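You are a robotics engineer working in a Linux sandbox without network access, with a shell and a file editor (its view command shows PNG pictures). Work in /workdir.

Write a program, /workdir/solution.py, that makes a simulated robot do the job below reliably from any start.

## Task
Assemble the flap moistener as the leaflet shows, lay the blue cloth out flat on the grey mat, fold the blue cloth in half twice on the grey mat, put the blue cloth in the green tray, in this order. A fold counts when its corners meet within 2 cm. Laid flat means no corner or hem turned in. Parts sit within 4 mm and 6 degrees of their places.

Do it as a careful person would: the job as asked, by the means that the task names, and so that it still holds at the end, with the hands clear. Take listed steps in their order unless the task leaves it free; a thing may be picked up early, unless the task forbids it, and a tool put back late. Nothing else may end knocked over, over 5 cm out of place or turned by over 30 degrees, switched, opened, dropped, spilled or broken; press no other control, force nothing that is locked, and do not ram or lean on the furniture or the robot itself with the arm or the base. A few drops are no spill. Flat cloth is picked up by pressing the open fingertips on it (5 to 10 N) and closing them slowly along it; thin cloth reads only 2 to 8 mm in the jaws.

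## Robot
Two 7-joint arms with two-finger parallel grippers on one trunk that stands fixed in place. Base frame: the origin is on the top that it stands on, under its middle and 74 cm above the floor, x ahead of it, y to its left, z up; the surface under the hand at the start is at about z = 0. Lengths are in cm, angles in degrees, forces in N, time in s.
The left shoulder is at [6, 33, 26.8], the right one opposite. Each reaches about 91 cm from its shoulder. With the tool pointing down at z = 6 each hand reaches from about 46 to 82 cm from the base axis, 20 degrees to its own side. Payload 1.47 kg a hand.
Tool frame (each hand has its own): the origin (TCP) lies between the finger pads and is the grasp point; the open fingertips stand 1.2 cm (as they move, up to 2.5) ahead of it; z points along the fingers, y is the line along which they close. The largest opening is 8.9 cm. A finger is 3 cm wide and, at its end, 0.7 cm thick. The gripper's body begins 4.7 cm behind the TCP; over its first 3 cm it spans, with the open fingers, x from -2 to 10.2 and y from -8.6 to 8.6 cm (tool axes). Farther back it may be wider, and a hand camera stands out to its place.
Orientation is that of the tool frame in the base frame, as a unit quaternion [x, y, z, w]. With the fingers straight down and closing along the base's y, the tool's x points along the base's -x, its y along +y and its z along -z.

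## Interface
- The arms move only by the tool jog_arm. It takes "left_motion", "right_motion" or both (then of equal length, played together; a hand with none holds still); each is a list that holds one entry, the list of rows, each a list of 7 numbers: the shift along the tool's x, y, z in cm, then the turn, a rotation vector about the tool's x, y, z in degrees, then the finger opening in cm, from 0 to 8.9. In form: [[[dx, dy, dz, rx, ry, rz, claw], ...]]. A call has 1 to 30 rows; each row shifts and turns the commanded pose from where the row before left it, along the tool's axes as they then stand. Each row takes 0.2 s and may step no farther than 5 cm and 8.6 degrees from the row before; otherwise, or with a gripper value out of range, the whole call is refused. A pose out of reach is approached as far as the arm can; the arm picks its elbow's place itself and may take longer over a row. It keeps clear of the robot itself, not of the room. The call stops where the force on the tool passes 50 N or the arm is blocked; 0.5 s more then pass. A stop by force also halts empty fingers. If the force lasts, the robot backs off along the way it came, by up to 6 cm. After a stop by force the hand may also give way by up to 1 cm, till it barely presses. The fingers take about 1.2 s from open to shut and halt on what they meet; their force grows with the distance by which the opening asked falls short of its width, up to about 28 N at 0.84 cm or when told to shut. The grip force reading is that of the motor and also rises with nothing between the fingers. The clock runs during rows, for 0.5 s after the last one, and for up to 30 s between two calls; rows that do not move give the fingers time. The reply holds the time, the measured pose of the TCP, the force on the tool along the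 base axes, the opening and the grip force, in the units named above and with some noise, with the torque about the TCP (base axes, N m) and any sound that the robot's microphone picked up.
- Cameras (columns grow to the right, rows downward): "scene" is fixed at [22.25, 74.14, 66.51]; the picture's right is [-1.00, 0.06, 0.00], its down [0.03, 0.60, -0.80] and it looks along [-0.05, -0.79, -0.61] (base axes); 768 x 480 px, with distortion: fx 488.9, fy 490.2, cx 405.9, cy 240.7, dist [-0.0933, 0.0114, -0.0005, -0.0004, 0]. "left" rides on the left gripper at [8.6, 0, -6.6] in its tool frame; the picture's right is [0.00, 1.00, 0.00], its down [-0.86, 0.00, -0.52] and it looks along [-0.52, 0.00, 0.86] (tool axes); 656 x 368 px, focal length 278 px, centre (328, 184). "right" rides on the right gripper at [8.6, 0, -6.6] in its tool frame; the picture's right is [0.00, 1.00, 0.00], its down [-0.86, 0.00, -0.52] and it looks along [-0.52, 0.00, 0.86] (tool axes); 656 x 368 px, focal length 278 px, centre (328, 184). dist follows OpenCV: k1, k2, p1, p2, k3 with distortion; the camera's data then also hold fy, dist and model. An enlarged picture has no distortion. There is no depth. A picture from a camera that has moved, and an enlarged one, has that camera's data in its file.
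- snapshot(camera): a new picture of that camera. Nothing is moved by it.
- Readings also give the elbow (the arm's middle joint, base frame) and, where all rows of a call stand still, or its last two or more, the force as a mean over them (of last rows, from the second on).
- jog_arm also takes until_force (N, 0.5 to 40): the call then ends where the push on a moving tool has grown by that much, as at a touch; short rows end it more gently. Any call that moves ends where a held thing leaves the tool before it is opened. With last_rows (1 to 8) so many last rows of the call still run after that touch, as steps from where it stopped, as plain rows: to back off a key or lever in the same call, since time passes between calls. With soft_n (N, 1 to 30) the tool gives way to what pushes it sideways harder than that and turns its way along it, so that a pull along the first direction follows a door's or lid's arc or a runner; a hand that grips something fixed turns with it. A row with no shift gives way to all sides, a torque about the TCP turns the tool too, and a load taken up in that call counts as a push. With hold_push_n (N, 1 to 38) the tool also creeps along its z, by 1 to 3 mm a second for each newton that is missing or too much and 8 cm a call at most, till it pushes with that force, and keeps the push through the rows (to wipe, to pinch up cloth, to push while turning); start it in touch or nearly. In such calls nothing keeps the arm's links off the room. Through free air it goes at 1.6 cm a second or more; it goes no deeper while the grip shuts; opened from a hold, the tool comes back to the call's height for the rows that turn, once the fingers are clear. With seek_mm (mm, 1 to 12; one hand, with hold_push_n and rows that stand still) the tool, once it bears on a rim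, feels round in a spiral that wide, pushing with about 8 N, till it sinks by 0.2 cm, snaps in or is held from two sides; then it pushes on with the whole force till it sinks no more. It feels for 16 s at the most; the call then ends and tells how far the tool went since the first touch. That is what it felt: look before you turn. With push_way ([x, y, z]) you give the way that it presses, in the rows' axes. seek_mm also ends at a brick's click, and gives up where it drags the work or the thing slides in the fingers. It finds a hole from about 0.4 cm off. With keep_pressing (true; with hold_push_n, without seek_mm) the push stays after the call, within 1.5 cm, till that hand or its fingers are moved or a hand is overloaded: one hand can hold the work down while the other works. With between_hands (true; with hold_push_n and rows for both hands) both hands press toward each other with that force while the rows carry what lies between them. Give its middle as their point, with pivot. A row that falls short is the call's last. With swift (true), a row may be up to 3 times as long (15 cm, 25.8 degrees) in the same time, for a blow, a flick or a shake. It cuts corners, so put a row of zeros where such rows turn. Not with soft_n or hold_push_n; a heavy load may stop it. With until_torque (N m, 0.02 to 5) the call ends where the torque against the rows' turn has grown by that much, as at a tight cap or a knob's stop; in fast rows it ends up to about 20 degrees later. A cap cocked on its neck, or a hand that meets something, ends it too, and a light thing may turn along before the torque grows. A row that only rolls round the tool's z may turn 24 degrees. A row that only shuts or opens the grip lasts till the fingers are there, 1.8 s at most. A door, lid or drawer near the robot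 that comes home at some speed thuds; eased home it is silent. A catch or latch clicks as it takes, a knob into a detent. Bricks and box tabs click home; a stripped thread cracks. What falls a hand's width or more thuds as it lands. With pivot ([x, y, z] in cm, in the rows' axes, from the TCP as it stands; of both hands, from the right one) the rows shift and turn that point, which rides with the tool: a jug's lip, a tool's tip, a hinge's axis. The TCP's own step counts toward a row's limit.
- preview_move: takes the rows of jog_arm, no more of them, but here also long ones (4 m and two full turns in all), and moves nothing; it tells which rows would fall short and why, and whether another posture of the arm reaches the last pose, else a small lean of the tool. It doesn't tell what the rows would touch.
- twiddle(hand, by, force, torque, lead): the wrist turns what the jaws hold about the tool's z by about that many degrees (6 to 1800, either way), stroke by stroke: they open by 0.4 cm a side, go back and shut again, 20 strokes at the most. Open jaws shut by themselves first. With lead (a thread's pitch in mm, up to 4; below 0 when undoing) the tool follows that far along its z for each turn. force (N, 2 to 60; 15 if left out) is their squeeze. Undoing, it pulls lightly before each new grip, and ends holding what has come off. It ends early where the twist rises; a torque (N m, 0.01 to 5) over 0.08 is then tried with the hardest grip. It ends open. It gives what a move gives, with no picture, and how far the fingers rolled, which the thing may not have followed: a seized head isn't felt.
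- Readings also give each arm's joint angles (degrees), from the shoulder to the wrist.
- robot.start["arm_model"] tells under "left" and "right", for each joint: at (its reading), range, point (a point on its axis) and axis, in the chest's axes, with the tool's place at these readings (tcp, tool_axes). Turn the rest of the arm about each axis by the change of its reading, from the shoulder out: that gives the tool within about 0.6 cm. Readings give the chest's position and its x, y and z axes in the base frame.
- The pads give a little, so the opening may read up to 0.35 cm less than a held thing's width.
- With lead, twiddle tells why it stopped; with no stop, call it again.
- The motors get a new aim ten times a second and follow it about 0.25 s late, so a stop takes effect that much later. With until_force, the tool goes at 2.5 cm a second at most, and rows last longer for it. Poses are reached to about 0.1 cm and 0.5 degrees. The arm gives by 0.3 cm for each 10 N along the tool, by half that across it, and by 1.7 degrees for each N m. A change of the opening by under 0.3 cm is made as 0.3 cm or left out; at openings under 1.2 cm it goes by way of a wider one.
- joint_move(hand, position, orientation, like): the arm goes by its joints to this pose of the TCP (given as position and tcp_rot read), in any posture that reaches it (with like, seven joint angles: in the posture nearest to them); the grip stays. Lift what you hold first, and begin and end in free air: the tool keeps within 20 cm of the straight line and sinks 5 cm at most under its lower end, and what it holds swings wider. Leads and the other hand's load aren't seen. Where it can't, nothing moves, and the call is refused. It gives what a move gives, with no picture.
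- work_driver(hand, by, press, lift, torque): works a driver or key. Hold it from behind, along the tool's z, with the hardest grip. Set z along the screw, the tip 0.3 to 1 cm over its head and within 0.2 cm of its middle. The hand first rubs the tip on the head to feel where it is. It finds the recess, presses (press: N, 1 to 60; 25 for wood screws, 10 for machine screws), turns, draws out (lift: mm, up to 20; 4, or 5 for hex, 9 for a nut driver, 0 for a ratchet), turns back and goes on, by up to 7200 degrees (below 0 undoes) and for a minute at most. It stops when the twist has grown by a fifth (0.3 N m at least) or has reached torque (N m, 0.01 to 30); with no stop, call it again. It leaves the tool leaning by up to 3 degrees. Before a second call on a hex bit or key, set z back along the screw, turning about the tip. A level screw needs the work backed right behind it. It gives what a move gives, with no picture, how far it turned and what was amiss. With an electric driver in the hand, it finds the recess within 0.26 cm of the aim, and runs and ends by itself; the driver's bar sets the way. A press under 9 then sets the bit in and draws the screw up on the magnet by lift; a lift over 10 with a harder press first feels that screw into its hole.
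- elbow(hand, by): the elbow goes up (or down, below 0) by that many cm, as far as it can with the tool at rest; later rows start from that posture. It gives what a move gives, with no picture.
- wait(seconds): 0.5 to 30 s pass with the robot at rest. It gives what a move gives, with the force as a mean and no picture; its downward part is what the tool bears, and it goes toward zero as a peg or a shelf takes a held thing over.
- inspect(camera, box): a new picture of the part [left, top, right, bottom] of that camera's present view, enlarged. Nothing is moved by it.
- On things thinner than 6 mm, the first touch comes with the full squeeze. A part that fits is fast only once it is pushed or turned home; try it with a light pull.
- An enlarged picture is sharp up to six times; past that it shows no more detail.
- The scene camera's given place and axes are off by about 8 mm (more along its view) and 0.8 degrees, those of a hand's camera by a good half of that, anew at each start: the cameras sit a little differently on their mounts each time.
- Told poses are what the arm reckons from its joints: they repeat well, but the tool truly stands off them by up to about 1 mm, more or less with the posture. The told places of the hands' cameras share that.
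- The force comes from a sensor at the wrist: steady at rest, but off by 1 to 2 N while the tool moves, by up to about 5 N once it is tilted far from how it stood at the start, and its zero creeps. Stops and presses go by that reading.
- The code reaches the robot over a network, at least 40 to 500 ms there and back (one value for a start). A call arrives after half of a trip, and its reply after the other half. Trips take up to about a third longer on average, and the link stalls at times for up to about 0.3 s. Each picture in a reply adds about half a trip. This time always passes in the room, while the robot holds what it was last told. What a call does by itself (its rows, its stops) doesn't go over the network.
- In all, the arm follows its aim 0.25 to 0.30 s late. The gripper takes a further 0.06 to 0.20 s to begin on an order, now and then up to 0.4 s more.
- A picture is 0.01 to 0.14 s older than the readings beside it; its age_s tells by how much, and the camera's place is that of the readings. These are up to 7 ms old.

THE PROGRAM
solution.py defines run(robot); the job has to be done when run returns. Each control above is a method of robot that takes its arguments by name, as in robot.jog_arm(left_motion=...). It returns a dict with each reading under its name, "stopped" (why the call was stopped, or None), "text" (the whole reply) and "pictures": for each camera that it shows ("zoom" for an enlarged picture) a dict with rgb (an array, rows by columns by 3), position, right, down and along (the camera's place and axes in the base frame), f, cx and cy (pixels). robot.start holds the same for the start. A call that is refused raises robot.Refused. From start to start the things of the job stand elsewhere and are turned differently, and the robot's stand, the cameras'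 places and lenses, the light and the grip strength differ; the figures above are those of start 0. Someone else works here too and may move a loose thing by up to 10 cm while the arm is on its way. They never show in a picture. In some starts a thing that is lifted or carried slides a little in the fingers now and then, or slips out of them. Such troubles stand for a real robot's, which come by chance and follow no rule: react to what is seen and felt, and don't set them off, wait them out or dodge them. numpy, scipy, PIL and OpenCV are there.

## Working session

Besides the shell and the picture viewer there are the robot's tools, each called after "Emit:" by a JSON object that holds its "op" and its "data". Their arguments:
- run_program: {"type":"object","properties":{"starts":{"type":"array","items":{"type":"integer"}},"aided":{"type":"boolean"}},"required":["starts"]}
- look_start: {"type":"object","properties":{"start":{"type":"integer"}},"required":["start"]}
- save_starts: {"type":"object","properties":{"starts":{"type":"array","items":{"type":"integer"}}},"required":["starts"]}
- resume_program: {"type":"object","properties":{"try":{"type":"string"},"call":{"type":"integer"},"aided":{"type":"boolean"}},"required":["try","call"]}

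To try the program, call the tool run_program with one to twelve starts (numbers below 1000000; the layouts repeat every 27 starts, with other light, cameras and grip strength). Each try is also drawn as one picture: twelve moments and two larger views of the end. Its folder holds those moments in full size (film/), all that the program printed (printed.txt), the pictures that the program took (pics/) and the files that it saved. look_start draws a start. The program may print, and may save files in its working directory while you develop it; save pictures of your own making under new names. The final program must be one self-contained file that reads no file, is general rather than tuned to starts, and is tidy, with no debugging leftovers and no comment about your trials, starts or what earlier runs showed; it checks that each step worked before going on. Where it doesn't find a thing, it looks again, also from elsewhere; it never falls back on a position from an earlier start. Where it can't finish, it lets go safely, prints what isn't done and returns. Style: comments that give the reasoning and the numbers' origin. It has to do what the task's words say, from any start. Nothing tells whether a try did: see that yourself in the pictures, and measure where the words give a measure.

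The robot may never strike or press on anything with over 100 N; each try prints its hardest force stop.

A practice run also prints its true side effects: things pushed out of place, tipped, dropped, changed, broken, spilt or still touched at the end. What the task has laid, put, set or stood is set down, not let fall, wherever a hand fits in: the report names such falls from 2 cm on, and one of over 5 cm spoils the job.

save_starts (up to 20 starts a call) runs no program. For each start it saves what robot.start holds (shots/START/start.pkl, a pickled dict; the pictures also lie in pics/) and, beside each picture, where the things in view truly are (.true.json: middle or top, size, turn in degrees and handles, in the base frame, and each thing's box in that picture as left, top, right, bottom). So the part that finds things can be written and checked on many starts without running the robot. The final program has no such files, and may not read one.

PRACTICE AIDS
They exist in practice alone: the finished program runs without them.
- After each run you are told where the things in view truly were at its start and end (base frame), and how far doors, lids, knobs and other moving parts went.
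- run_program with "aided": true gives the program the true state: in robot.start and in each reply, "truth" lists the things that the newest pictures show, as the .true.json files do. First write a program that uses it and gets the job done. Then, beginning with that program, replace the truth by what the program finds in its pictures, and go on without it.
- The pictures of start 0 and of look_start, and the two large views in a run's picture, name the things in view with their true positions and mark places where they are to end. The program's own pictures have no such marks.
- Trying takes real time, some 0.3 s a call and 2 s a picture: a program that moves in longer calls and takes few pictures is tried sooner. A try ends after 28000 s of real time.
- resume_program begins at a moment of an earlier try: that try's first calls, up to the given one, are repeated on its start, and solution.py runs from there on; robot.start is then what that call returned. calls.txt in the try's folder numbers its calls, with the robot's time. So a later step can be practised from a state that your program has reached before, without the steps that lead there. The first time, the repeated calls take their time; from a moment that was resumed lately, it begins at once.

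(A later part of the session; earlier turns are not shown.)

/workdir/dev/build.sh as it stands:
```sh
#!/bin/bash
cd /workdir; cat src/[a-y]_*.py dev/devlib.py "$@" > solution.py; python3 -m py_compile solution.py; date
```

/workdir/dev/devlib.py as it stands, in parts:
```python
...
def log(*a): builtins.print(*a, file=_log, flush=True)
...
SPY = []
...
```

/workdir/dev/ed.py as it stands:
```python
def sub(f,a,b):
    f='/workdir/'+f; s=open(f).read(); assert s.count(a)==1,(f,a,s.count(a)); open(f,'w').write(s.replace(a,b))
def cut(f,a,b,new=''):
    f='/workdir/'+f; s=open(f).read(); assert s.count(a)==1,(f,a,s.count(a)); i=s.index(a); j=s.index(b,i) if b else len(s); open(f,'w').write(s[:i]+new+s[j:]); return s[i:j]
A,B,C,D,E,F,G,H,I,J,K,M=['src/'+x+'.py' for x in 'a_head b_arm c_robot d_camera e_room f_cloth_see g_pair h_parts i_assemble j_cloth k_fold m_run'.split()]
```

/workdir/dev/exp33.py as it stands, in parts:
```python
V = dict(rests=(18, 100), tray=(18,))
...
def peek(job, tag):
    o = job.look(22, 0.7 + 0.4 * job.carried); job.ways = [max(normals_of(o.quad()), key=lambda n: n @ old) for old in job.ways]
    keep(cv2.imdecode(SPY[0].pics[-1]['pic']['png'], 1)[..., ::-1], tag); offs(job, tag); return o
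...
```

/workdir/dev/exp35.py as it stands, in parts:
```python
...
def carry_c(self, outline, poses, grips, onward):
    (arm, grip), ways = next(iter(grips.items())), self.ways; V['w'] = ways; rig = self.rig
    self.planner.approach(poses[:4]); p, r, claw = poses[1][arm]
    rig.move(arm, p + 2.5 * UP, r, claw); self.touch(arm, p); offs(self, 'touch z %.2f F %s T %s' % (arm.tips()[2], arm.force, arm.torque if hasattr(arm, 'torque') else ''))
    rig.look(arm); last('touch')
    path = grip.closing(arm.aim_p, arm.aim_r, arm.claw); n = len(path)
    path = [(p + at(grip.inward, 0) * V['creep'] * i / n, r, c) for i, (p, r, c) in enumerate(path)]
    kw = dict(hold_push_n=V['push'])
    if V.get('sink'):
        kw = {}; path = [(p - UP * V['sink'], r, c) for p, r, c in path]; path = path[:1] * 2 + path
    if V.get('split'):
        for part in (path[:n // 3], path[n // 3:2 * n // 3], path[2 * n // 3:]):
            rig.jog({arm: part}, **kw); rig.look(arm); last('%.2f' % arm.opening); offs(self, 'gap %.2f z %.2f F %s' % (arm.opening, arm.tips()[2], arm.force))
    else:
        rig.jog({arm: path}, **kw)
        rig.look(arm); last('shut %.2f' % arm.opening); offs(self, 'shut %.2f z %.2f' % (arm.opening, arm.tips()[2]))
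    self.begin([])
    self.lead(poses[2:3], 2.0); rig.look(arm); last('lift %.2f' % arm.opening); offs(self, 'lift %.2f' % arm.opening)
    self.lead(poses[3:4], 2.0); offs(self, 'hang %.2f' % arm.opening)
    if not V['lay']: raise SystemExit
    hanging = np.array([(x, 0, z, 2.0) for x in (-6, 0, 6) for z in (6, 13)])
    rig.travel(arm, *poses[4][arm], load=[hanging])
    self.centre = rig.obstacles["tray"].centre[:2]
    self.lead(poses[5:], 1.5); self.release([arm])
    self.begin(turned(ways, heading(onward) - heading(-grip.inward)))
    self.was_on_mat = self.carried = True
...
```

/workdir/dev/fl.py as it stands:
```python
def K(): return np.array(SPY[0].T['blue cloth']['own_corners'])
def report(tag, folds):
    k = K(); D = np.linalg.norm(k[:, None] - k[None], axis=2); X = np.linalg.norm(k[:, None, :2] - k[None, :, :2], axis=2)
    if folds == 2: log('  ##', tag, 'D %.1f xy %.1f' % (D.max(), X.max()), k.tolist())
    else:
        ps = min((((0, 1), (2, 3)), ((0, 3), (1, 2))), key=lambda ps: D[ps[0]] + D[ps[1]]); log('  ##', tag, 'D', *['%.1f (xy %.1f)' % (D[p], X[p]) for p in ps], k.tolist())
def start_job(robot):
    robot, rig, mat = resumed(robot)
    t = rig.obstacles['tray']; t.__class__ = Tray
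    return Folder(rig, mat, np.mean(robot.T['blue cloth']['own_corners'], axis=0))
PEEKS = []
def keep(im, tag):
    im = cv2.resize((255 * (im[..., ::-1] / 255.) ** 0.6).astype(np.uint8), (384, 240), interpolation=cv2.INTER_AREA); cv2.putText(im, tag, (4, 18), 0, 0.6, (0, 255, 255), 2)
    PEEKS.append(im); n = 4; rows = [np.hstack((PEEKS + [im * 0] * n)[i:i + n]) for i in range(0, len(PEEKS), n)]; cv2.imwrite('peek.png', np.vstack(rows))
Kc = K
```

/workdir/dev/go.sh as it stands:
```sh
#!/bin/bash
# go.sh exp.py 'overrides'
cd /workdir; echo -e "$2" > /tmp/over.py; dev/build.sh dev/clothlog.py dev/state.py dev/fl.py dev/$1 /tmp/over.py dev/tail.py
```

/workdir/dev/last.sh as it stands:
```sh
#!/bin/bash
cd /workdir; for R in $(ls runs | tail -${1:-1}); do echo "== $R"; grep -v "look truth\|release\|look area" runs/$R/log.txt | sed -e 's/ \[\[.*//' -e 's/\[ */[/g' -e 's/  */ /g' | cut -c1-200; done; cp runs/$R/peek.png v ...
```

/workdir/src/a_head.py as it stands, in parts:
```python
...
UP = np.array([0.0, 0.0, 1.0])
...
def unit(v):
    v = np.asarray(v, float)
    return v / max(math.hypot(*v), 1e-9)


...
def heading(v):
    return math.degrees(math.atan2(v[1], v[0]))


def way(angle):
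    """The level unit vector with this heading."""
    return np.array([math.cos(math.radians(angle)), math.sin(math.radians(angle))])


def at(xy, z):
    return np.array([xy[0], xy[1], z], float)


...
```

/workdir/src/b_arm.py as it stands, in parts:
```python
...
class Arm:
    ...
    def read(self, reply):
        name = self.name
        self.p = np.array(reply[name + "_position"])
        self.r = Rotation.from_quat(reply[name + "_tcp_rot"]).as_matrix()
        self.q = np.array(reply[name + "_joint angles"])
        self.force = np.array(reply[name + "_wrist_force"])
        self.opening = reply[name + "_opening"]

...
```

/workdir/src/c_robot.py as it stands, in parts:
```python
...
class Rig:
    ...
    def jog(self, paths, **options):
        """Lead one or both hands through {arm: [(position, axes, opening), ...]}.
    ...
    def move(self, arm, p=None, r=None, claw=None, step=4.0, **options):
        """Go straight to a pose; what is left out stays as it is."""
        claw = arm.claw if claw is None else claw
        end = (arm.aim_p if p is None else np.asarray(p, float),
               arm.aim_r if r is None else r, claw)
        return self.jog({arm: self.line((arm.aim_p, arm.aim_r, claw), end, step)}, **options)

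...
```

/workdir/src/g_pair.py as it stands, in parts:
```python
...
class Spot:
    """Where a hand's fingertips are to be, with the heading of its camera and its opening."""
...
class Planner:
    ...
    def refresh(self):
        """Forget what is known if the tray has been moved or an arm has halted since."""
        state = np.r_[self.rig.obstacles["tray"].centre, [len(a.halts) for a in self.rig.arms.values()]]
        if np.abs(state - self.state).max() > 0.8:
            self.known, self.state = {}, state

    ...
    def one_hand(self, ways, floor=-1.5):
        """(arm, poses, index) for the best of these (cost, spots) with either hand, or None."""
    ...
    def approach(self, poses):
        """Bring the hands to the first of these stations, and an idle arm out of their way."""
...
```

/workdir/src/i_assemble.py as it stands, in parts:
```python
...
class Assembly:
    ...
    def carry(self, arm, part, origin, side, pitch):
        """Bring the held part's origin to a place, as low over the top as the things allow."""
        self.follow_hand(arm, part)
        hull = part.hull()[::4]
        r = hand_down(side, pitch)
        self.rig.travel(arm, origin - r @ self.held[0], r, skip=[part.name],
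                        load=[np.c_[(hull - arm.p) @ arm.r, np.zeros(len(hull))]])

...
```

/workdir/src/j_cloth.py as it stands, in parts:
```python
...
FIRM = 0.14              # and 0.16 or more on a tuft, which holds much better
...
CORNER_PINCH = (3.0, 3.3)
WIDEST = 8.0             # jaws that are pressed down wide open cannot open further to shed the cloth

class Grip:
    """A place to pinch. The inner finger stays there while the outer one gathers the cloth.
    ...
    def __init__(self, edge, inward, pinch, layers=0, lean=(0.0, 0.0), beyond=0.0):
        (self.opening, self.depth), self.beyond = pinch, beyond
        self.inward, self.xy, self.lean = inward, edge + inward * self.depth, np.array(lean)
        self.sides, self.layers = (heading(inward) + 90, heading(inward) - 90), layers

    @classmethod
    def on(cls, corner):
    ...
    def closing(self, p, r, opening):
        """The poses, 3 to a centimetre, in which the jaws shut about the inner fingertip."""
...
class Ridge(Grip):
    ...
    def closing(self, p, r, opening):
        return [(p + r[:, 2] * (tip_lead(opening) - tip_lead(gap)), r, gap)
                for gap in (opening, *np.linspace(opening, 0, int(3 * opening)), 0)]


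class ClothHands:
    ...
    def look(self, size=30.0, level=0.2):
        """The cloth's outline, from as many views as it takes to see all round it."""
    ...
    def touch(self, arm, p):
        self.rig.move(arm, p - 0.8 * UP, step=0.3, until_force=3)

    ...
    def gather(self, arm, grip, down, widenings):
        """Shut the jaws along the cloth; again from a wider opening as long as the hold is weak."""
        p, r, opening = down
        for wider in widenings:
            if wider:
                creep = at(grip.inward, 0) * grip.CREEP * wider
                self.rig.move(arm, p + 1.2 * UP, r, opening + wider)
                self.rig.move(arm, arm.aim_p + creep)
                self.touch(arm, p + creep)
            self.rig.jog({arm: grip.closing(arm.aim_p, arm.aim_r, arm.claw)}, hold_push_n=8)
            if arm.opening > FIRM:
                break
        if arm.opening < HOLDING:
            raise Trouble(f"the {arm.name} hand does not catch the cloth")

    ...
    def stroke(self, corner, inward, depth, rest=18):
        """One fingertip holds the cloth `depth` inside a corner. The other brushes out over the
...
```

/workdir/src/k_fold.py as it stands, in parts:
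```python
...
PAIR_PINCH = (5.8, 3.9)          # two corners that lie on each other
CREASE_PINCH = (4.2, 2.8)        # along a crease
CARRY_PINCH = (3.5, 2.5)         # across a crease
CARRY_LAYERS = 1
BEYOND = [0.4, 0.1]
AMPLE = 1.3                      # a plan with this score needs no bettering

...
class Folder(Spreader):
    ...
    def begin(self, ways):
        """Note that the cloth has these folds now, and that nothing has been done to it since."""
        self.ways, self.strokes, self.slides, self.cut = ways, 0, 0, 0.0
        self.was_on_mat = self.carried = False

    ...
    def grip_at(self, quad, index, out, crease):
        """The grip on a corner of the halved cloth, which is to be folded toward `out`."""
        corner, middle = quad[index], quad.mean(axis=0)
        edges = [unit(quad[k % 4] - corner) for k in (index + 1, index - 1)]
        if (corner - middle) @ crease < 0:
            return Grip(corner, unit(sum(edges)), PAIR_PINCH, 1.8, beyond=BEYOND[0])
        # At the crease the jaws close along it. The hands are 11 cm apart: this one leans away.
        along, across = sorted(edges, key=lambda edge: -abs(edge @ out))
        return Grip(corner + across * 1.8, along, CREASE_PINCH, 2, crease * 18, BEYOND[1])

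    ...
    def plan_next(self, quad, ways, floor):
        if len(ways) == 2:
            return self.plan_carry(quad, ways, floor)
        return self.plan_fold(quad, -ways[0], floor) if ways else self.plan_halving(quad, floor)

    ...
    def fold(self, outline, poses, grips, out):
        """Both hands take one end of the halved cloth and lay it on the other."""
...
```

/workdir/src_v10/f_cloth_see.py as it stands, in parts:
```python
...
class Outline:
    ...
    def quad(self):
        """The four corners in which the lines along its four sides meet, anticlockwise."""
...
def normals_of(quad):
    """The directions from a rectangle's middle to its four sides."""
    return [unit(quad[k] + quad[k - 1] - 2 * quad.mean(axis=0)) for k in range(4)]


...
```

```bash
cd /workdir/dev; ./last.sh 1; tail -22 ../runs/090*/spy.txt | cut -c1-260 | head -14; ./go.sh exp35.py "V.update(p=(3.0,2.0),layers=1,sink=0.7)"
```

```text
== 090_start17
{'p': (3.5, 2.5), 'layers': 1, 'push': 8, 'kind': 'crease', 'off': -0.3, 'lay': True, 'creep': 0.0, 'sink': 0.9}
 @@ start D 1.7 xy 1.3 (-0.2 -0.2 z0.1) (0.3 0.0 z0.1) (0.4 0.5 z0.7) (-0.5 -0.4 z1.5)
 misfit 0.7 inside -59.0
 @@ touch z 0.30 F [0.3 -0.4 1.9] T D 1.7 xy 1.3 (-0.2 -0.2 z0.1) (0.3 0.0 z0.1) (0.4 0.5 z0.7) (-0.5 -0.4 z1.5)
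 @@ shut 0.40 z 0.25 D 1.7 xy 1.3 (-0.3 0.1 z0.1) (0.2 0.3 z0.1) (0.4 0.8 z0.8) (-0.6 -0.2 z1.5)
 @@ lift 0.40 D 1.9 xy 1.5 (-0.3 -0.4 z0.1) (0.2 -0.2 z0.1) (0.2 0.3 z0.8) (-0.8 -0.8 z1.6)
 @@ hang 0.40 D 3.4 xy 3.2 (0.3 -1.4 z3.0) (0.4 -0.5 z2.9) (0.1 0.5 z2.4) (-0.8 1.5 z4.1)
 @@ tray D 2.2 xy 1.9 (0.4 -0.1 z0.5) (0.4 0.3 z0.9) (0.0 0.7 z1.6) (-0.8 -0.9 z2.1)
 misfit 1.1 inside 3.3
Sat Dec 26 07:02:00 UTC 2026
5 4  snapshot {'camera': 'scene'}
6 7 521.9 jog_arm {} L13 p[31.9, 47.99, 35.91] f[-0.3, 0.3, 0.1] o8.89 q[-43, -35, 9, 126, 5, 88, -6]
7 10 525.9 jog_arm {} R17 p[36.24, 9.52, 11.41] f[0.6, -0.2, 0.8] o3.52 q[37, 18, 17, 114, -7, 48, 57]
8 11 526.9 jog_arm {} R2 p[36.25, 9.41, 5.07] f[0.5, 0.3, 0.9] o3.52 q[37, 24, 16, 118, -9, 36, 58]
9 15 529.4 jog_arm {'until_force': 3} R11 p[36.28, 9.39, 2.73] f[0.3, -0.4, 1.9] o3.52 q[38, 27, 15, 118, -10, 33, 58] stopped in row 10 (right hand): the force on the tool changed by as much as was asked; the commanded pose now lies on the row's line, as far 
10 16  snapshot {'camera': 'scene'}
11 17  snapshot {'camera': 'right'}
12 27 533.0 jog_arm {} R14 p[36.57, 10.93, 2.66] f[0.7, -3.9, 15.2] o0.4 q[34, 27, 19, 121, -6, 24, 54]
13 28  snapshot {'camera': 'right'}
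14 30  snapshot {'camera': 'scene'}
15 38 534.6 jog_arm {} R3 p[35.88, 12.09, 6.56] f[0.5, 0.0, 0.4] o0.4 q[41, 26, 16, 110, -10, 44, 60]
16 38  snapshot {'camera': 'right'}
17 40  snapshot {'camera': 'scene'}
18 47 536.9 jog_arm {} R7 p[35.83, 18.33, 18.09] f[0.5, -0.5, 0.2] o0.4 q[45, 27, 18, 89, -9, 65, 63]
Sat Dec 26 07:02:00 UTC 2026
```

Emit:
{"op": "resume_program", "data": {"try": "084_start17", "call": 249, "aided": true}}

```text
start 17: the program ran to its end; ended at 553 s after 26 calls; force stops 0; side effects: none; picture: runs/091_start17/film.png
truly, at the start (base frame, cm): moistener foot middle [10.7, -11.5, 0.8], turned -59.0 degrees; blue well middle [28.2, -19.4, 2.6], turned -13.0 degrees; felt wick middle [41.9, -30.9, 0.9], turned -46.0 degrees; white roller middle [28.2, -30.2, 2.2], turned 11.0 degrees; steel collar middle [39.4, -18.7, 0.6], turned -66.0 degrees; blue cloth middle [27.2, 13.6, 2.4], its own corners [[25.1, 16.6, 0.1], [24.3, 3.1, 0.2], [23.0, 14.8, 4.7], [25.2, 24.0, 0.1]], 21% lying open; moistener leaflet middle [60.9, -22.1, 13.3], turned -101.0 degrees; green tray middle [27.2, -48.7, 1.1], turned -82.0 degrees; roller chock middle [28.3, -30.2, 0.6], turned -79.0 degrees
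truly, at the end (base frame, cm): moistener foot middle [10.7, -11.5, 0.8], turned -59.0 degrees; blue well middle [10.7, -11.5, 3.6], turned -59.0 degrees; white roller middle [10.6, -11.4, 5.2], turned 31.0 degrees; steel collar middle [10.6, -11.5, 6.0], turned -59.0 degrees; blue cloth middle [24.4, -45.6, 1.7], its own corners [[28.9, -38.7, 0.5], [21.2, -38.6, 2.3], [24.8, -34.3, 0.1], [30.8, -41.7, 1.4]], 31% lying open; grey mat top [28.3, 14.0, 0.0], turned -90.0 degrees; green tray top [27.2, -48.7, 0.4], turned -82.0 degrees; yellow t-shirt middle [28.8, 49.4, 5.2], its own corners (two of the hem, then the upper outer ends) [[38.5, 52.5, 4.9], [38.2, 46.0, 5.5], [31.6, 43.8, 5.0], [31.0, 55.0, 5.0]], the middle of its top edge [38.7, 49.5, 4.7], 28% lying open; folded yellow t-shirt middle [30.6, 48.8, 3.0], turned -89.0 degrees; folded yellow t-shirt middle [30.1, 49.2, 1.0], turned -91.0 degrees; green tray middle [27.2, -48.7, 1.1], turned -82.0 degrees; roller chock middle [28.3, -30.2, 0.6], turned -79.0 degrees
```

```bash
cd /workdir/dev; ./last.sh 1; cat exp33.py
```

```text
== 091_start17
{'p': (3.0, 2.0), 'layers': 1, 'push': 8, 'kind': 'crease', 'off': -0.3, 'lay': True, 'creep': 0.0, 'sink': 0.7}
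 @@ start D 1.7 xy 1.3 (-0.2 -0.2 z0.1) (0.3 0.0 z0.1) (0.4 0.5 z0.7) (-0.5 -0.4 z1.5)
 misfit 0.7 inside -59.0
 @@ touch z 0.35 F [0.3 -0.5 2.1] T D 1.7 xy 1.3 (-0.2 -0.2 z0.1) (0.3 0.0 z0.1) (0.4 0.5 z0.7) (-0.5 -0.4 z1.5)
 @@ shut 0.35 z 0.28 D 2.0 xy 1.7 (0.1 0.1 z0.1) (0.6 0.3 z0.1) (0.8 0.8 z0.8) (-0.2 -0.7 z1.6)
 @@ lift 0.20 D 2.2 xy 1.9 (-0.0 -0.1 z0.1) (0.5 0.0 z0.1) (0.4 0.5 z0.9) (-0.6 -1.2 z1.6)
 @@ hang 0.20 D 2.9 xy 2.7 (-4.3 -4.5 z0.1) (-4.1 -3.1 z0.1) (-4.6 -1.8 z0.1) (-4.5 -3.4 z2.5)
 @@ tray D 10.1 xy 10.1 (2.1 -1.5 z0.5) (-4.9 2.3 z2.3) (0.1 4.3 z0.1) (2.7 -5.1 z1.4)
 misfit 6.3 inside -3.7
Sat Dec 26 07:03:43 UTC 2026
V = dict(rests=(18, 100), tray=(18,))
def offs(job, tag):
    job.rig.robot.snapshot(camera='scene'); k = Kc(); w = np.array(job.ways); D = np.linalg.norm(k[:, None] - k[None], axis=2); X = np.linalg.norm(k[:, None, :2] - k[None, :, :2], axis=2)
    log('  @@', tag, 'D %.1f xy %.1f' % (D.max(), X.max()), *['(%.1f %.1f z%.1f)' % (*(w @ (c[:2] - k[:, :2].mean(0))), c[2]) for c in k])
def peek(job, tag):
    o = job.look(22, 0.7 + 0.4 * job.carried); job.ways = [max(normals_of(o.quad()), key=lambda n: n @ old) for old in job.ways]
    keep(cv2.imdecode(SPY[0].pics[-1]['pic']['png'], 1)[..., ::-1], tag); offs(job, tag); return o
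def run(robot):
    job = start_job(robot); job.planner.refresh(); k = Kc(); o = job.look(29.9, 0.4)
    job.begin([max(normals_of(o.quad()), key=lambda n: n @ (k[:, :2].mean(0) - o.centre))]); job.was_on_mat = True
    job.fold(o, *job.plan_next(o.quad(), job.ways, -2.5)[1:]); o = peek(job, 'folded')
    def strokes(rests):
        nonlocal o
        for rest in rests:
            c = max(o.quad(), key=lambda c: c @ sum(job.ways)); job.stroke(c + V.get('out', 0) * unit(c - o.centre), unit(o.centre - c), V.get('depth', 7.5), rest); o = peek(job, 'stroke %d' % rest)
    strokes(V['rests'])
    job.carry(o, *job.plan_next(o.quad(), job.ways, -2.5)[1:]); o = peek(job, 'tray')
    strokes(V['tray'])
```

```bash
cd /workdir/dev; ./go.sh exp35.py "V.update(p=(4.2,3.2),layers=1,sink=0.9)"
```

```text
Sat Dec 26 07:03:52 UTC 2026
```

Emit:
{"op": "resume_program", "data": {"try": "084_start17", "call": 249, "aided": true}}

```text
start 17: the program ran to its end; ended at 554 s after 26 calls; force stops 0; side effects: none; picture: runs/092_start17/film.png
truly, at the start (base frame, cm): moistener foot middle [10.7, -11.5, 0.8], turned -59.0 degrees; blue well middle [28.2, -19.4, 2.6], turned -13.0 degrees; felt wick middle [41.9, -30.9, 0.9], turned -46.0 degrees; white roller middle [28.2, -30.2, 2.2], turned 11.0 degrees; steel collar middle [39.4, -18.7, 0.6], turned -66.0 degrees; blue cloth middle [27.2, 13.6, 2.4], its own corners [[25.1, 16.6, 0.1], [24.3, 3.1, 0.2], [23.0, 14.8, 4.7], [25.2, 24.0, 0.1]], 21% lying open; moistener leaflet middle [60.9, -22.1, 13.3], turned -101.0 degrees; green tray middle [27.2, -48.7, 1.1], turned -82.0 degrees; roller chock middle [28.3, -30.2, 0.6], turned -79.0 degrees
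truly, at the end (base frame, cm): moistener foot middle [10.7, -11.5, 0.8], turned -59.0 degrees; blue well middle [10.7, -11.5, 3.6], turned -59.0 degrees; white roller middle [10.6, -11.4, 5.2], turned 31.0 degrees; steel collar middle [10.6, -11.5, 6.0], turned -59.0 degrees; blue cloth middle [26.4, -48.1, 0.9], its own corners [[30.8, -39.4, 0.5], [29.9, -39.4, 0.8], [30.1, -39.0, 1.8], [30.0, -40.9, 2.2]], 25% lying open; grey mat top [28.3, 14.0, 0.0], turned -90.0 degrees; green tray top [27.2, -48.7, 0.4], turned -82.0 degrees; yellow t-shirt middle [28.8, 49.4, 5.2], its own corners (two of the hem, then the upper outer ends) [[38.5, 52.5, 4.9], [38.2, 46.0, 5.5], [31.6, 43.8, 5.0], [31.0, 55.0, 5.0]], the middle of its top edge [38.7, 49.5, 4.7], 28% lying open; folded yellow t-shirt middle [30.6, 48.8, 3.0], turned -89.0 degrees; folded yellow t-shirt middle [30.1, 49.2, 1.0], turned -91.0 degrees; green tray middle [27.2, -48.7, 1.1], turned -82.0 degrees; roller chock middle [28.3, -30.2, 0.6], turned -79.0 degrees
```

```bash
cd /workdir/dev; ./last.sh 1
```

```text
== 092_start17
{'p': (4.2, 3.2), 'layers': 1, 'push': 8, 'kind': 'crease', 'off': -0.3, 'lay': True, 'creep': 0.0, 'sink': 0.9}
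 @@ start D 1.7 xy 1.3 (-0.2 -0.2 z0.1) (0.3 0.0 z0.1) (0.4 0.5 z0.7) (-0.5 -0.4 z1.5)
 misfit 0.7 inside -59.0
 @@ touch z 0.33 F [0.2 -0.8 2.2] T D 1.7 xy 1.3 (-0.2 -0.2 z0.1) (0.4 0.0 z0.1) (0.4 0.5 z0.7) (-0.5 -0.4 z1.5)
 @@ shut 0.44 z 0.25 D 1.7 xy 1.3 (-0.9 0.6 z0.1) (-0.4 0.7 z0.1) (-0.2 1.2 z0.8) (-1.2 0.3 z1.5)
 @@ lift 0.35 D 2.0 xy 1.7 (-1.9 0.9 z0.1) (-1.6 1.1 z0.1) (-1.6 1.6 z0.9) (-2.5 0.1 z1.6)
 @@ hang 0.35 D 3.5 xy 2.9 (-2.2 -4.5 z1.5) (-3.4 -3.9 z1.7) (-3.4 -2.3 z1.3) (-3.7 -2.0 z3.4)
 @@ tray D 2.4 xy 1.9 (0.7 0.0 z0.5) (-0.2 0.4 z0.8) (0.1 0.7 z1.8) (-0.6 -1.1 z2.2)
 misfit 1.4 inside 1.8
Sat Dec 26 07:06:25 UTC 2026
```

View /workdir/view/a.png

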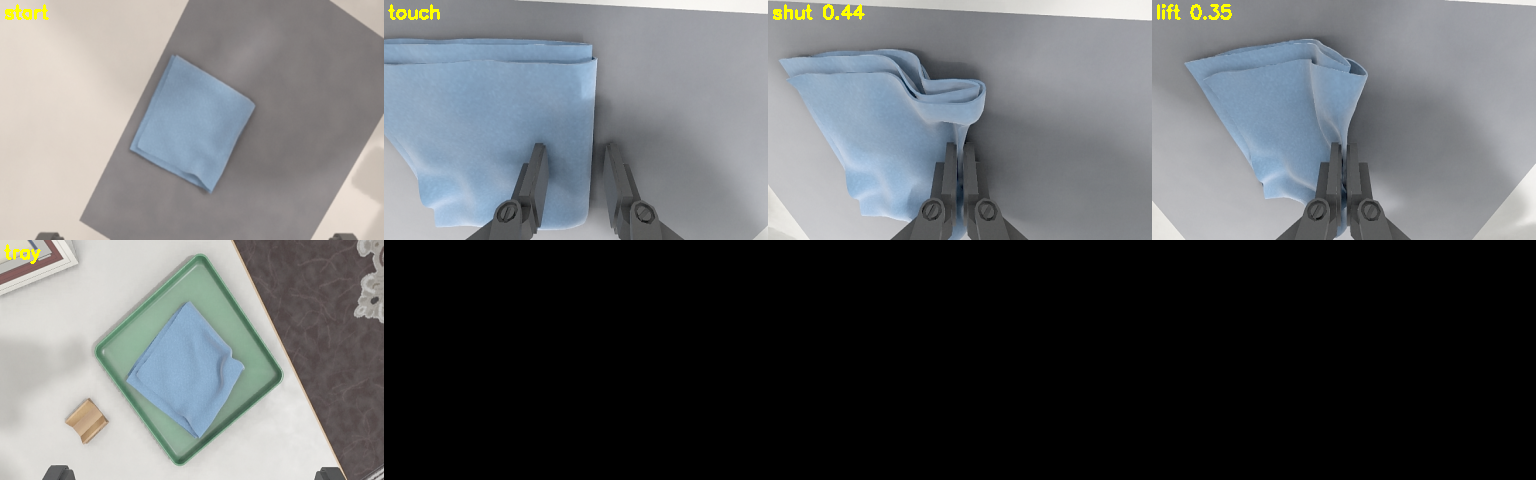

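```bash
cd /workdir/dev; python3 - <<'EOF'
from ed import *
sub(J, '''            self.rig.jog({arm: grip.closing(arm.aim_p, arm.aim_r, arm.claw)}, hold_push_n=8)
''', '''            path = grip.closing(arm.aim_p, arm.aim_r, arm.claw)
            if grip.layers:
                # A held push only ever slackens while the jaws shut, and then the lower layers slide
                # away under the upper one. The arm's own give keeps about 10 to 15 N on them.
                pressed = [(xyz - SINK * UP, axes, claw) for xyz, axes, claw in path[:1] * 2 + path]
                self.rig.jog({arm: pressed + path[-1:]})
            else:
                self.rig.jog({arm: path}, hold_push_n=8)
''')
sub(J, "WIDEST = 8.0 ", "SINK = 0.8               # fingertips that are aimed this deep press with 10 to 15 N\nWIDEST = 8.0 ")
sub(K, "CARRY_PINCH = (3.5, 2.5) ", "CARRY_PINCH = (3.8, 2.8) ")
sub(K, "return Grip(corner, unit(sum(edges)), PAIR_PINCH, 1.8, beyond", "return Grip(corner, unit(sum(edges)), PAIR_PINCH, PAIR_LAYERS, beyond")
sub(K, "CARRY_LAYERS = 1\n", "CARRY_LAYERS = 1\nPAIR_LAYERS = 1.0\n")
s=open('/workdir/dev/exp33.py').read()
s=s[:s.index("def run")].replace("V = dict(rests=(18, 100), tray=(18,))", "V = dict(ops='s d c d'.split(), at=3.5, by=2.0, mix=1.0)")+'''
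def draw(job, o):
    c = max(o.quad(), key=lambda c: c @ sum(job.ways)); out = unit(job.ways[1] + V['mix'] * job.ways[0]); place = c - unit(sum(job.ways)) * V['at']
    arm, poses, _ = job.planner.one_hand([(0, [Spot(place + out * s, z, heading(out) + side, 0) for s, z in ((0, 7), (0, 0), (V['by'], 0), (V['by'], 7))]) for side in (90, -90, 0, 180)])
    job.planner.approach(poses); p, r, _ = poses[1][arm]
    job.rig.move(arm, p + 3.0 * UP, r); job.touch(arm, p)
    job.rig.move(arm, arm.aim_p + at(out * V['by'], 0), step=0.3, hold_push_n=2); arm.busy = False
    job.rig.move(arm, arm.aim_p + 7 * UP)
def run(robot):
    job = start_job(robot); job.planner.refresh(); log(V); k = Kc()
    if V.get('quarter'):
        job.centre = np.array(SPY[0].T['blue cloth']['centre'][:2]); job.ways = [way(0), way(90)]; o = peek(job, 'start')
    else:
        o = job.look(29.9, 0.4)
        job.begin([max(normals_of(o.quad()), key=lambda n: n @ (k[:, :2].mean(0) - o.centre))]); job.was_on_mat = True
        job.fold(o, *job.plan_next(o.quad(), job.ways, -2.5)[1:]); o = peek(job, 'folded')
    for op in V['ops']:
        c = max(o.quad(), key=lambda c: c @ sum(job.ways))
        if op == 's': job.stroke(c, unit(o.centre - c), V.get('depth', 7.5))
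        if op == 'd': draw(job, o)
        if op == 'c': job.carry(o, *job.plan_next(o.quad(), job.ways, -2.5)[1:])
        o = peek(job, op)
'''
open('/workdir/dev/exp33.py','w').write(s)
EOF
./go.sh exp33.py "V.update(quarter=True, ops=['c','d'])"
```

```text
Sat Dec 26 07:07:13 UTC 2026
```

Emit:
{"op": "resume_program", "data": {"try": "084_start17", "call": 249, "aided": true}}

```text
start 17: the program ran to its end; ended at 563 s after 27 calls; force stops 0; side effects: none; picture: runs/093_start17/film.png
truly, at the start (base frame, cm): moistener foot middle [10.7, -11.5, 0.8], turned -59.0 degrees; blue well middle [28.2, -19.4, 2.6], turned -13.0 degrees; felt wick middle [41.9, -30.9, 0.9], turned -46.0 degrees; white roller middle [28.2, -30.2, 2.2], turned 11.0 degrees; steel collar middle [39.4, -18.7, 0.6], turned -66.0 degrees; blue cloth middle [27.2, 13.6, 2.4], its own corners [[25.1, 16.6, 0.1], [24.3, 3.1, 0.2], [23.0, 14.8, 4.7], [25.2, 24.0, 0.1]], 21% lying open; moistener leaflet middle [60.9, -22.1, 13.3], turned -101.0 degrees; green tray middle [27.2, -48.7, 1.1], turned -82.0 degrees; roller chock middle [28.3, -30.2, 0.6], turned -79.0 degrees
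truly, at the end (base frame, cm): moistener foot middle [10.7, -11.5, 0.8], turned -59.0 degrees; blue well middle [10.7, -11.5, 3.6], turned -59.0 degrees; white roller middle [10.6, -11.4, 5.2], turned 31.0 degrees; steel collar middle [10.6, -11.5, 6.0], turned -59.0 degrees; blue cloth middle [27.2, -47.3, 0.8], its own corners [[32.7, -40.2, 0.5], [32.7, -39.7, 0.5], [32.6, -38.8, 1.1], [32.6, -39.9, 1.8]], 26% lying open; grey mat top [28.3, 14.0, 0.0], turned -90.0 degrees; green tray top [27.2, -48.7, 0.4], turned -82.0 degrees; yellow t-shirt middle [28.8, 49.4, 5.2], its own corners (two of the hem, then the upper outer ends) [[38.5, 52.5, 4.9], [38.2, 46.0, 5.5], [31.6, 43.8, 5.0], [31.0, 55.0, 5.0]], the middle of its top edge [38.7, 49.5, 4.7], 28% lying open; folded yellow t-shirt middle [30.6, 48.8, 3.0], turned -89.0 degrees; folded yellow t-shirt middle [30.1, 49.2, 1.0], turned -91.0 degrees; green tray middle [27.2, -48.7, 1.1], turned -82.0 degrees; roller chock middle [28.3, -30.2, 0.6], turned -79.0 degrees
```

```bash
cd /workdir/dev; ./last.sh 1; ./go.sh exp33.py "V.update(ops=['s','d'])"
```

```text
== 093_start17
{'ops': ['c', 'd'], 'at': 3.5, 'by': 2.0, 'mix': 1.0, 'quarter': True}
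 @@ start D 1.7 xy 1.3 (-0.2 -0.2 z0.1) (0.3 0.0 z0.1) (0.4 0.5 z0.7) (-0.5 -0.4 z1.5)
11 pinch r 0.35 
 @@ c D 2.5 xy 1.7 (0.6 0.1 z0.5) (0.1 0.1 z1.2) (-0.1 0.7 z2.2) (-0.7 -0.9 z2.4)
 @@ d D 1.5 xy 1.4 (-0.0 -0.6 z0.5) (0.0 -0.1 z0.5) (0.1 0.8 z1.1) (-0.1 -0.2 z1.8)
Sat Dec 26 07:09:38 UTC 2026
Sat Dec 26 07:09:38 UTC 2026
```

Emit:
{"op": "resume_program", "data": {"try": "074_start17", "call": 204, "aided": true}}

```text
start 17: the program ran to its end; ended at 447 s after 16 calls; force stops 1, the hardest at 60 N; side effects: blotting cloth is still touched; picture: runs/094_start17/film.png
truly, at the start (base frame, cm): moistener foot middle [10.7, -11.5, 0.8], turned -59.0 degrees; blue well middle [28.2, -19.4, 2.6], turned -13.0 degrees; felt wick middle [41.9, -30.9, 0.9], turned -46.0 degrees; white roller middle [28.2, -30.2, 2.2], turned 11.0 degrees; steel collar middle [39.4, -18.7, 0.6], turned -66.0 degrees; blue cloth middle [27.2, 13.6, 2.4], its own corners [[25.1, 16.6, 0.1], [24.3, 3.1, 0.2], [23.0, 14.8, 4.7], [25.2, 24.0, 0.1]], 21% lying open; moistener leaflet middle [60.9, -22.1, 13.3], turned -101.0 degrees; green tray middle [27.2, -48.7, 1.1], turned -82.0 degrees; roller chock middle [28.3, -30.2, 0.6], turned -79.0 degrees
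truly, at the end (base frame, cm): moistener foot middle [10.7, -11.5, 0.8], turned -59.0 degrees; blue well middle [10.7, -11.5, 3.6], turned -59.0 degrees; white roller middle [10.6, -11.4, 5.2], turned 31.0 degrees; steel collar middle [10.6, -11.5, 6.0], turned -59.0 degrees; blue cloth middle [35.9, 7.8, 1.0], its own corners [[41.2, 21.6, 0.1], [41.2, 21.2, 1.0], [40.4, -0.9, 6.3], [40.1, -1.3, 6.3]], 45% lying open; grey mat top [28.3, 14.0, 0.0], turned -90.0 degrees; green tray top [27.2, -48.7, 0.4], turned -82.0 degrees; moistener leaflet middle [60.9, -22.1, 13.3], turned -101.0 degrees
EXC Trouble('the cloth slipped out of the fingers')
```

```bash
cd /workdir/dev; ./last.sh 1
```

```text
== 094_start17
{'ops': ['s', 'd'], 'at': 3.5, 'by': 2.0, 'mix': 1.0}
15 pinch l 0.24 r 3.52 
Traceback (most recent call last):
 File "solution.py", line 3285, in run
 try: f(robot)
 ~^^^^^^^
 File "solution.py", line 3392, in run
 job.fold(o, *job.plan_next(o.quad(), job.ways, -2.5)[1:]); o = peek(job, 'folded')
 ~~~~~~~~^^^^^^^^^^^^^^^^^^^^^^^^^^^^^^^^^^^^^^^^^^^^^^^^^
 File "solution.py", line 3079, in fold
 self.lead(arc[:1], 2.0)
 ~~~~~~~~~^^^^^^^^^^^^^^
 File "solution.py", line 2444, in lead
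 raise Trouble(stopped or "the cloth slipped out of the fingers")
<run_path>.Trouble: the cloth slipped out of the fingers

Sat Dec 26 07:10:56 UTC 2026cp: cannot stat 'runs/094_start17/peek.png': No such file or directory
```

View /workdir/view/a.png

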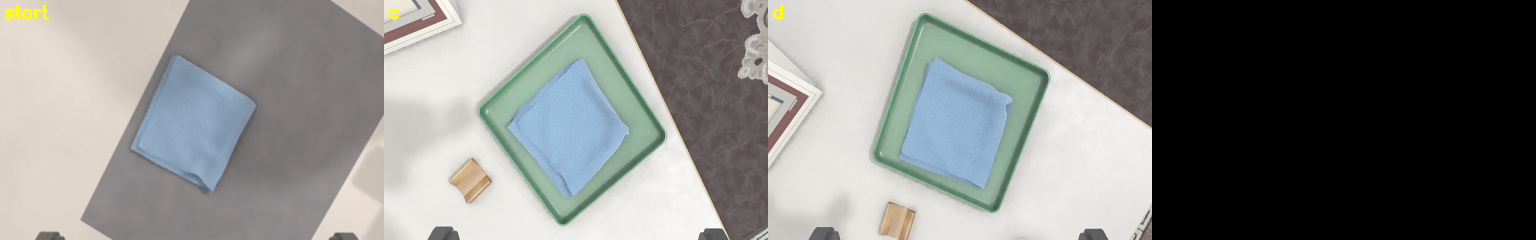

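```bash
cd /workdir/dev; cat ../runs/094*/spy.txt | cut -c1-420 | tail -9; grep -n "hold_push" ../runs/084*/spy.txt | cut -c1-300 | head
```

```text
8 13 428.9 jog_arm {} R25 p[29.39, -5.44, 11.76] f[0.3, -0.1, 0.6] o4.2 q[52, -15, 1, 156, -28, 31, -101]
9 14 431.5 jog_arm {} L10 p[42.24, -5.51, 11.22] f[0.3, 0.7, -0.9] o5.76 q[25, 20, 23, 112, -10, 49, 99]
10 15 432.7 jog_arm {} L3 p[42.36, -5.54, 4.81] f[-0.3, -0.1, -0.6] o5.76 q[25, 28, 22, 112, -15, 43, 102] R3 p[30.19, -5.57, 5.39] f[0.3, -0.1, 0.6] o4.2 q[44, -3, 2, 158, -47, 13, -86]
11 18 435.6 jog_arm {'until_force': 3} L12 p[42.44, -5.65, 2.38] f[-0.5, 0.2, 0.9] o5.76 q[26, 31, 20, 112, -16, 40, 102] stopped in row 12 (left hand): the force on the tool changed by as much as was asked; the commanded pose now lies on the row's line, as far along as the tool got
12 24 438.3 jog_arm {'until_force': 3} R11 p[30.13, -5.59, 2.9] f[-0.7, -0.8, 3.6] o4.2 q[43, 3, 1, 156, -61, 11, -74] stopped in row 10 (right hand): the force on the tool changed by as much as was asked; the commanded pose now lies on the row's line, as far along as the tool got
13 24  snapshot {'camera': 'right'}
14 30 440.6 jog_arm {} R17 p[30.09, -5.87, 2.89] f[0.1, -0.1, 3.7] o3.23 q[43, 2, 2, 156, -58, 13, -78] stops so far: 1, the hardest at 60 N stopped in row 8 (right hand): the force on the tool passed its limit at 60 N (the readings are from after the stop); the commanded pose is now the measured one
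15 45 445.6 jog_arm {} L22 p[40.67, -3.92, 2.62] f[0.5, -1.0, 4.4] o0.24 q[26, 32, 21, 110, -14, 50, 101] stops so far: 1, the hardest at 60 N
16 49 447.2 jog_arm {} L4 p[40.92, -0.99, 8.6] f[-0.2, -0.4, -0.3] o0.24 q[14, 23, 28, 112, -2, 56, 78] R4 p[30.01, -2.77, 8.59] f[0.4, -0.3, 0.4] o0.0 q[47, -5, 7, 153, -34, 25, -93] stops so far: 1, the hardest at 60 N
14:14 33 441.7 jog_arm {'hold_push_n': 8} R14 p[30.28, -3.62, 2.95] f[0.3, -1.6, 6.1] o0.59 q[43, 6, -1, 153, -78, 4, -58]
15:15 51 446.1 jog_arm {'hold_push_n': 8} L19 p[40.61, -3.91, 2.62] f[-0.3, -0.4, 6.6] o0.29 q[26, 32, 21, 109, -14, 50, 101]
30:30 106 478.7 jog_arm {'hold_push_n': 4} L29 p[39.78, 20.4, 2.38] f[-1.0, 1.0, 4.5] o6.4 q[-20, 7, 39, 151, -9, 24, -13]
38:38 135 494.5 jog_arm {'hold_push_n': 4} L30 p[40.2, 20.53, 2.37] f[-1.1, 0.1, 3.7] o6.36 q[-23, 7, 41, 150, -10, 24, -13]
39:39 153 501.1 jog_arm {'hold_push_n': 4} L30 p[40.28, 20.57, 2.35] f[-1.0, 0.2, 3.9] o6.4 q[-23, 8, 41, 150, -10, 24, -14]
40:40 170 507.7 jog_arm {'hold_push_n': 4} L30 p[40.25, 20.58, 2.37] f[-0.2, -0.1, 3.7] o6.36 q[-23, 7, 41, 150, -9, 24, -14]
41:41 184 512.4 jog_arm {'hold_push_n': 4} L21 p[40.23, 20.56, 2.36] f[-0.1, -0.1, 3.8] o6.36 q[-23, 7, 40, 150, -10, 24, -14]
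51:51 209 530.6 jog_arm {'hold_push_n': 8} R12 p[36.31, 11.11, 3.29] f[1.3, 1.6, 10.2] o0.29 q[34, 26, 19, 121, -5, 24, 54]
63:63 287 561.5 jog_arm {'hold_push_n': 4} R29 p[29.97, -43.05, 2.82] f[1.3, 0.2, 3.8] o6.2 q[-9, -13, -16, 171, -11, 21, 18]
```

```bash
cd /workdir/dev; python3 - <<'EOF'
from ed import *
cut(J, '''            path = grip.closing(arm.aim_p, arm.aim_r, arm.claw)
''', '''            if arm.opening > FIRM:''', '''            # A held push only ever slackens while the jaws shut, and then lower layers slide away
            # under the upper one. Rows that keep sinking make up for that.
            path = grip.closing(arm.aim_p, arm.aim_r, arm.claw)
            self.rig.jog({arm: [(xyz + axes[:, 2] * grip.sink * row, axes, claw)
                                for row, (xyz, axes, claw) in enumerate(path)]}, hold_push_n=PUSH)
''')
sub(J, "SINK = 0.8               # fingertips that are aimed this deep press with 10 to 15 N\n", "SINK = 0.1\nPUSH = 9\n")
sub(J, "        self.sides, self.layers = (heading(inward) + 90, heading(inward) - 90), layers\n", "        self.sides, self.layers = (heading(inward) + 90, heading(inward) - 90), layers\n        self.sink = SINK * (layers > 0)\n")
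EOF
sed -n '/def gather/,/def lead/p' ../src/j_cloth.py; ./go.sh exp33.py "V.update(ops=['s','d'])"
```

```text
    def gather(self, arm, grip, down, widenings):
        """Shut the jaws along the cloth; again from a wider opening as long as the hold is weak."""
        p, r, opening = down
        for wider in widenings:
            if wider:
                creep = at(grip.inward, 0) * grip.CREEP * wider
                self.rig.move(arm, p + 1.2 * UP, r, opening + wider)
                self.rig.move(arm, arm.aim_p + creep)
                self.touch(arm, p + creep)
            # A held push only ever slackens while the jaws shut, and then lower layers slide away
            # under the upper one. Rows that keep sinking make up for that.
            path = grip.closing(arm.aim_p, arm.aim_r, arm.claw)
            self.rig.jog({arm: [(xyz + axes[:, 2] * grip.sink * row, axes, claw)
                                for row, (xyz, axes, claw) in enumerate(path)]}, hold_push_n=PUSH)
            if arm.opening > FIRM:
                break
        if arm.opening < HOLDING:
            raise Trouble(f"the {arm.name} hand does not catch the cloth")

    def lead(self, poses, step=3.0):
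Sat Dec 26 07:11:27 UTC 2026
```

Emit:
{"op": "resume_program", "data": {"try": "074_start17", "call": 204, "aided": true}}

```text
start 17: the program ran to its end; ended at 505 s after 44 calls; force stops 0; side effects: none; picture: runs/095_start17/film.png
truly, at the start (base frame, cm): moistener foot middle [10.7, -11.5, 0.8], turned -59.0 degrees; blue well middle [28.2, -19.4, 2.6], turned -13.0 degrees; felt wick middle [41.9, -30.9, 0.9], turned -46.0 degrees; white roller middle [28.2, -30.2, 2.2], turned 11.0 degrees; steel collar middle [39.4, -18.7, 0.6], turned -66.0 degrees; blue cloth middle [27.2, 13.6, 2.4], its own corners [[25.1, 16.6, 0.1], [24.3, 3.1, 0.2], [23.0, 14.8, 4.7], [25.2, 24.0, 0.1]], 21% lying open; moistener leaflet middle [60.9, -22.1, 13.3], turned -101.0 degrees; green tray middle [27.2, -48.7, 1.1], turned -82.0 degrees; roller chock middle [28.3, -30.2, 0.6], turned -79.0 degrees
truly, at the end (base frame, cm): moistener foot middle [10.7, -11.5, 0.8], turned -59.0 degrees; blue well middle [10.7, -11.5, 3.6], turned -59.0 degrees; white roller middle [10.6, -11.4, 5.2], turned 31.0 degrees; steel collar middle [10.6, -11.5, 6.0], turned -59.0 degrees; blue cloth middle [37.3, 17.1, 0.5], its own corners [[43.7, 23.7, 0.1], [44.2, 23.8, 0.1], [44.2, 24.3, 0.9], [43.2, 23.6, 1.5]], 26% lying open; grey mat top [28.3, 14.0, 0.0], turned -90.0 degrees; green tray top [27.2, -48.7, 0.4], turned -82.0 degrees; yellow t-shirt middle [28.8, 49.4, 5.2], its own corners (two of the hem, then the upper outer ends) [[38.5, 52.5, 4.9], [38.2, 46.0, 5.5], [31.6, 43.8, 5.0], [31.0, 55.0, 5.0]], the middle of its top edge [38.7, 49.5, 4.7], 28% lying open; folded yellow t-shirt middle [30.6, 48.8, 3.0], turned -89.0 degrees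; folded yellow t-shirt middle [30.1, 49.2, 1.0], turned -91.0 degrees
```

```bash
cd /workdir/dev; ./last.sh 1; grep -n "hold_push" ../runs/095*/spy.txt | cut -c1-200 | head -4
```

```text
== 095_start17
{'ops': ['s', 'd'], 'at': 3.5, 'by': 2.0, 'mix': 1.0}
15 pinch l 0.35 r 0.44 
 @@ folded D 2.9 xy 2.6 (0.4 0.3 z0.1) (0.4 -0.1 z1.1) (0.6 0.7 z2.2) (-1.5 -0.9 z1.9)
 @@ s D 1.7 xy 1.2 (-0.2 -0.2 z0.1) (0.4 -0.1 z0.1) (0.4 0.4 z0.8) (-0.6 -0.2 z1.5)
 @@ d D 1.7 xy 1.2 (-0.1 -0.1 z0.1) (0.4 -0.1 z0.1) (0.4 0.4 z0.9) (-0.6 -0.2 z1.5)
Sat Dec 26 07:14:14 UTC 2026
14:14 33 442.6 jog_arm {'hold_push_n': 9} R14 p[30.4, -3.56, 2.94] f[0.1, -2.0, 8.1] o0.44 q[42, 6, -1, 152, -80, 4, -57]
15:15 48 447.1 jog_arm {'hold_push_n': 9} L19 p[40.7, -3.95, 2.6] f[1.3, -1.0, 10.7] o0.35 q[26, 32, 21, 109, -14, 50, 101]
30:30 112 479.9 jog_arm {'hold_push_n': 4} L29 p[39.9, 19.95, 2.36] f[-0.5, 0.7, 4.3] o6.4 q[-20, 7, 39, 151, -10, 23, -15]
39:39 133 498.9 jog_arm {'hold_push_n': 2} R7 p[41.71, 22.2, 3.02] f[0.0, -0.5, 1.7] o0.0 q[44, 51, 18, 75, -17, 55, -69]
```

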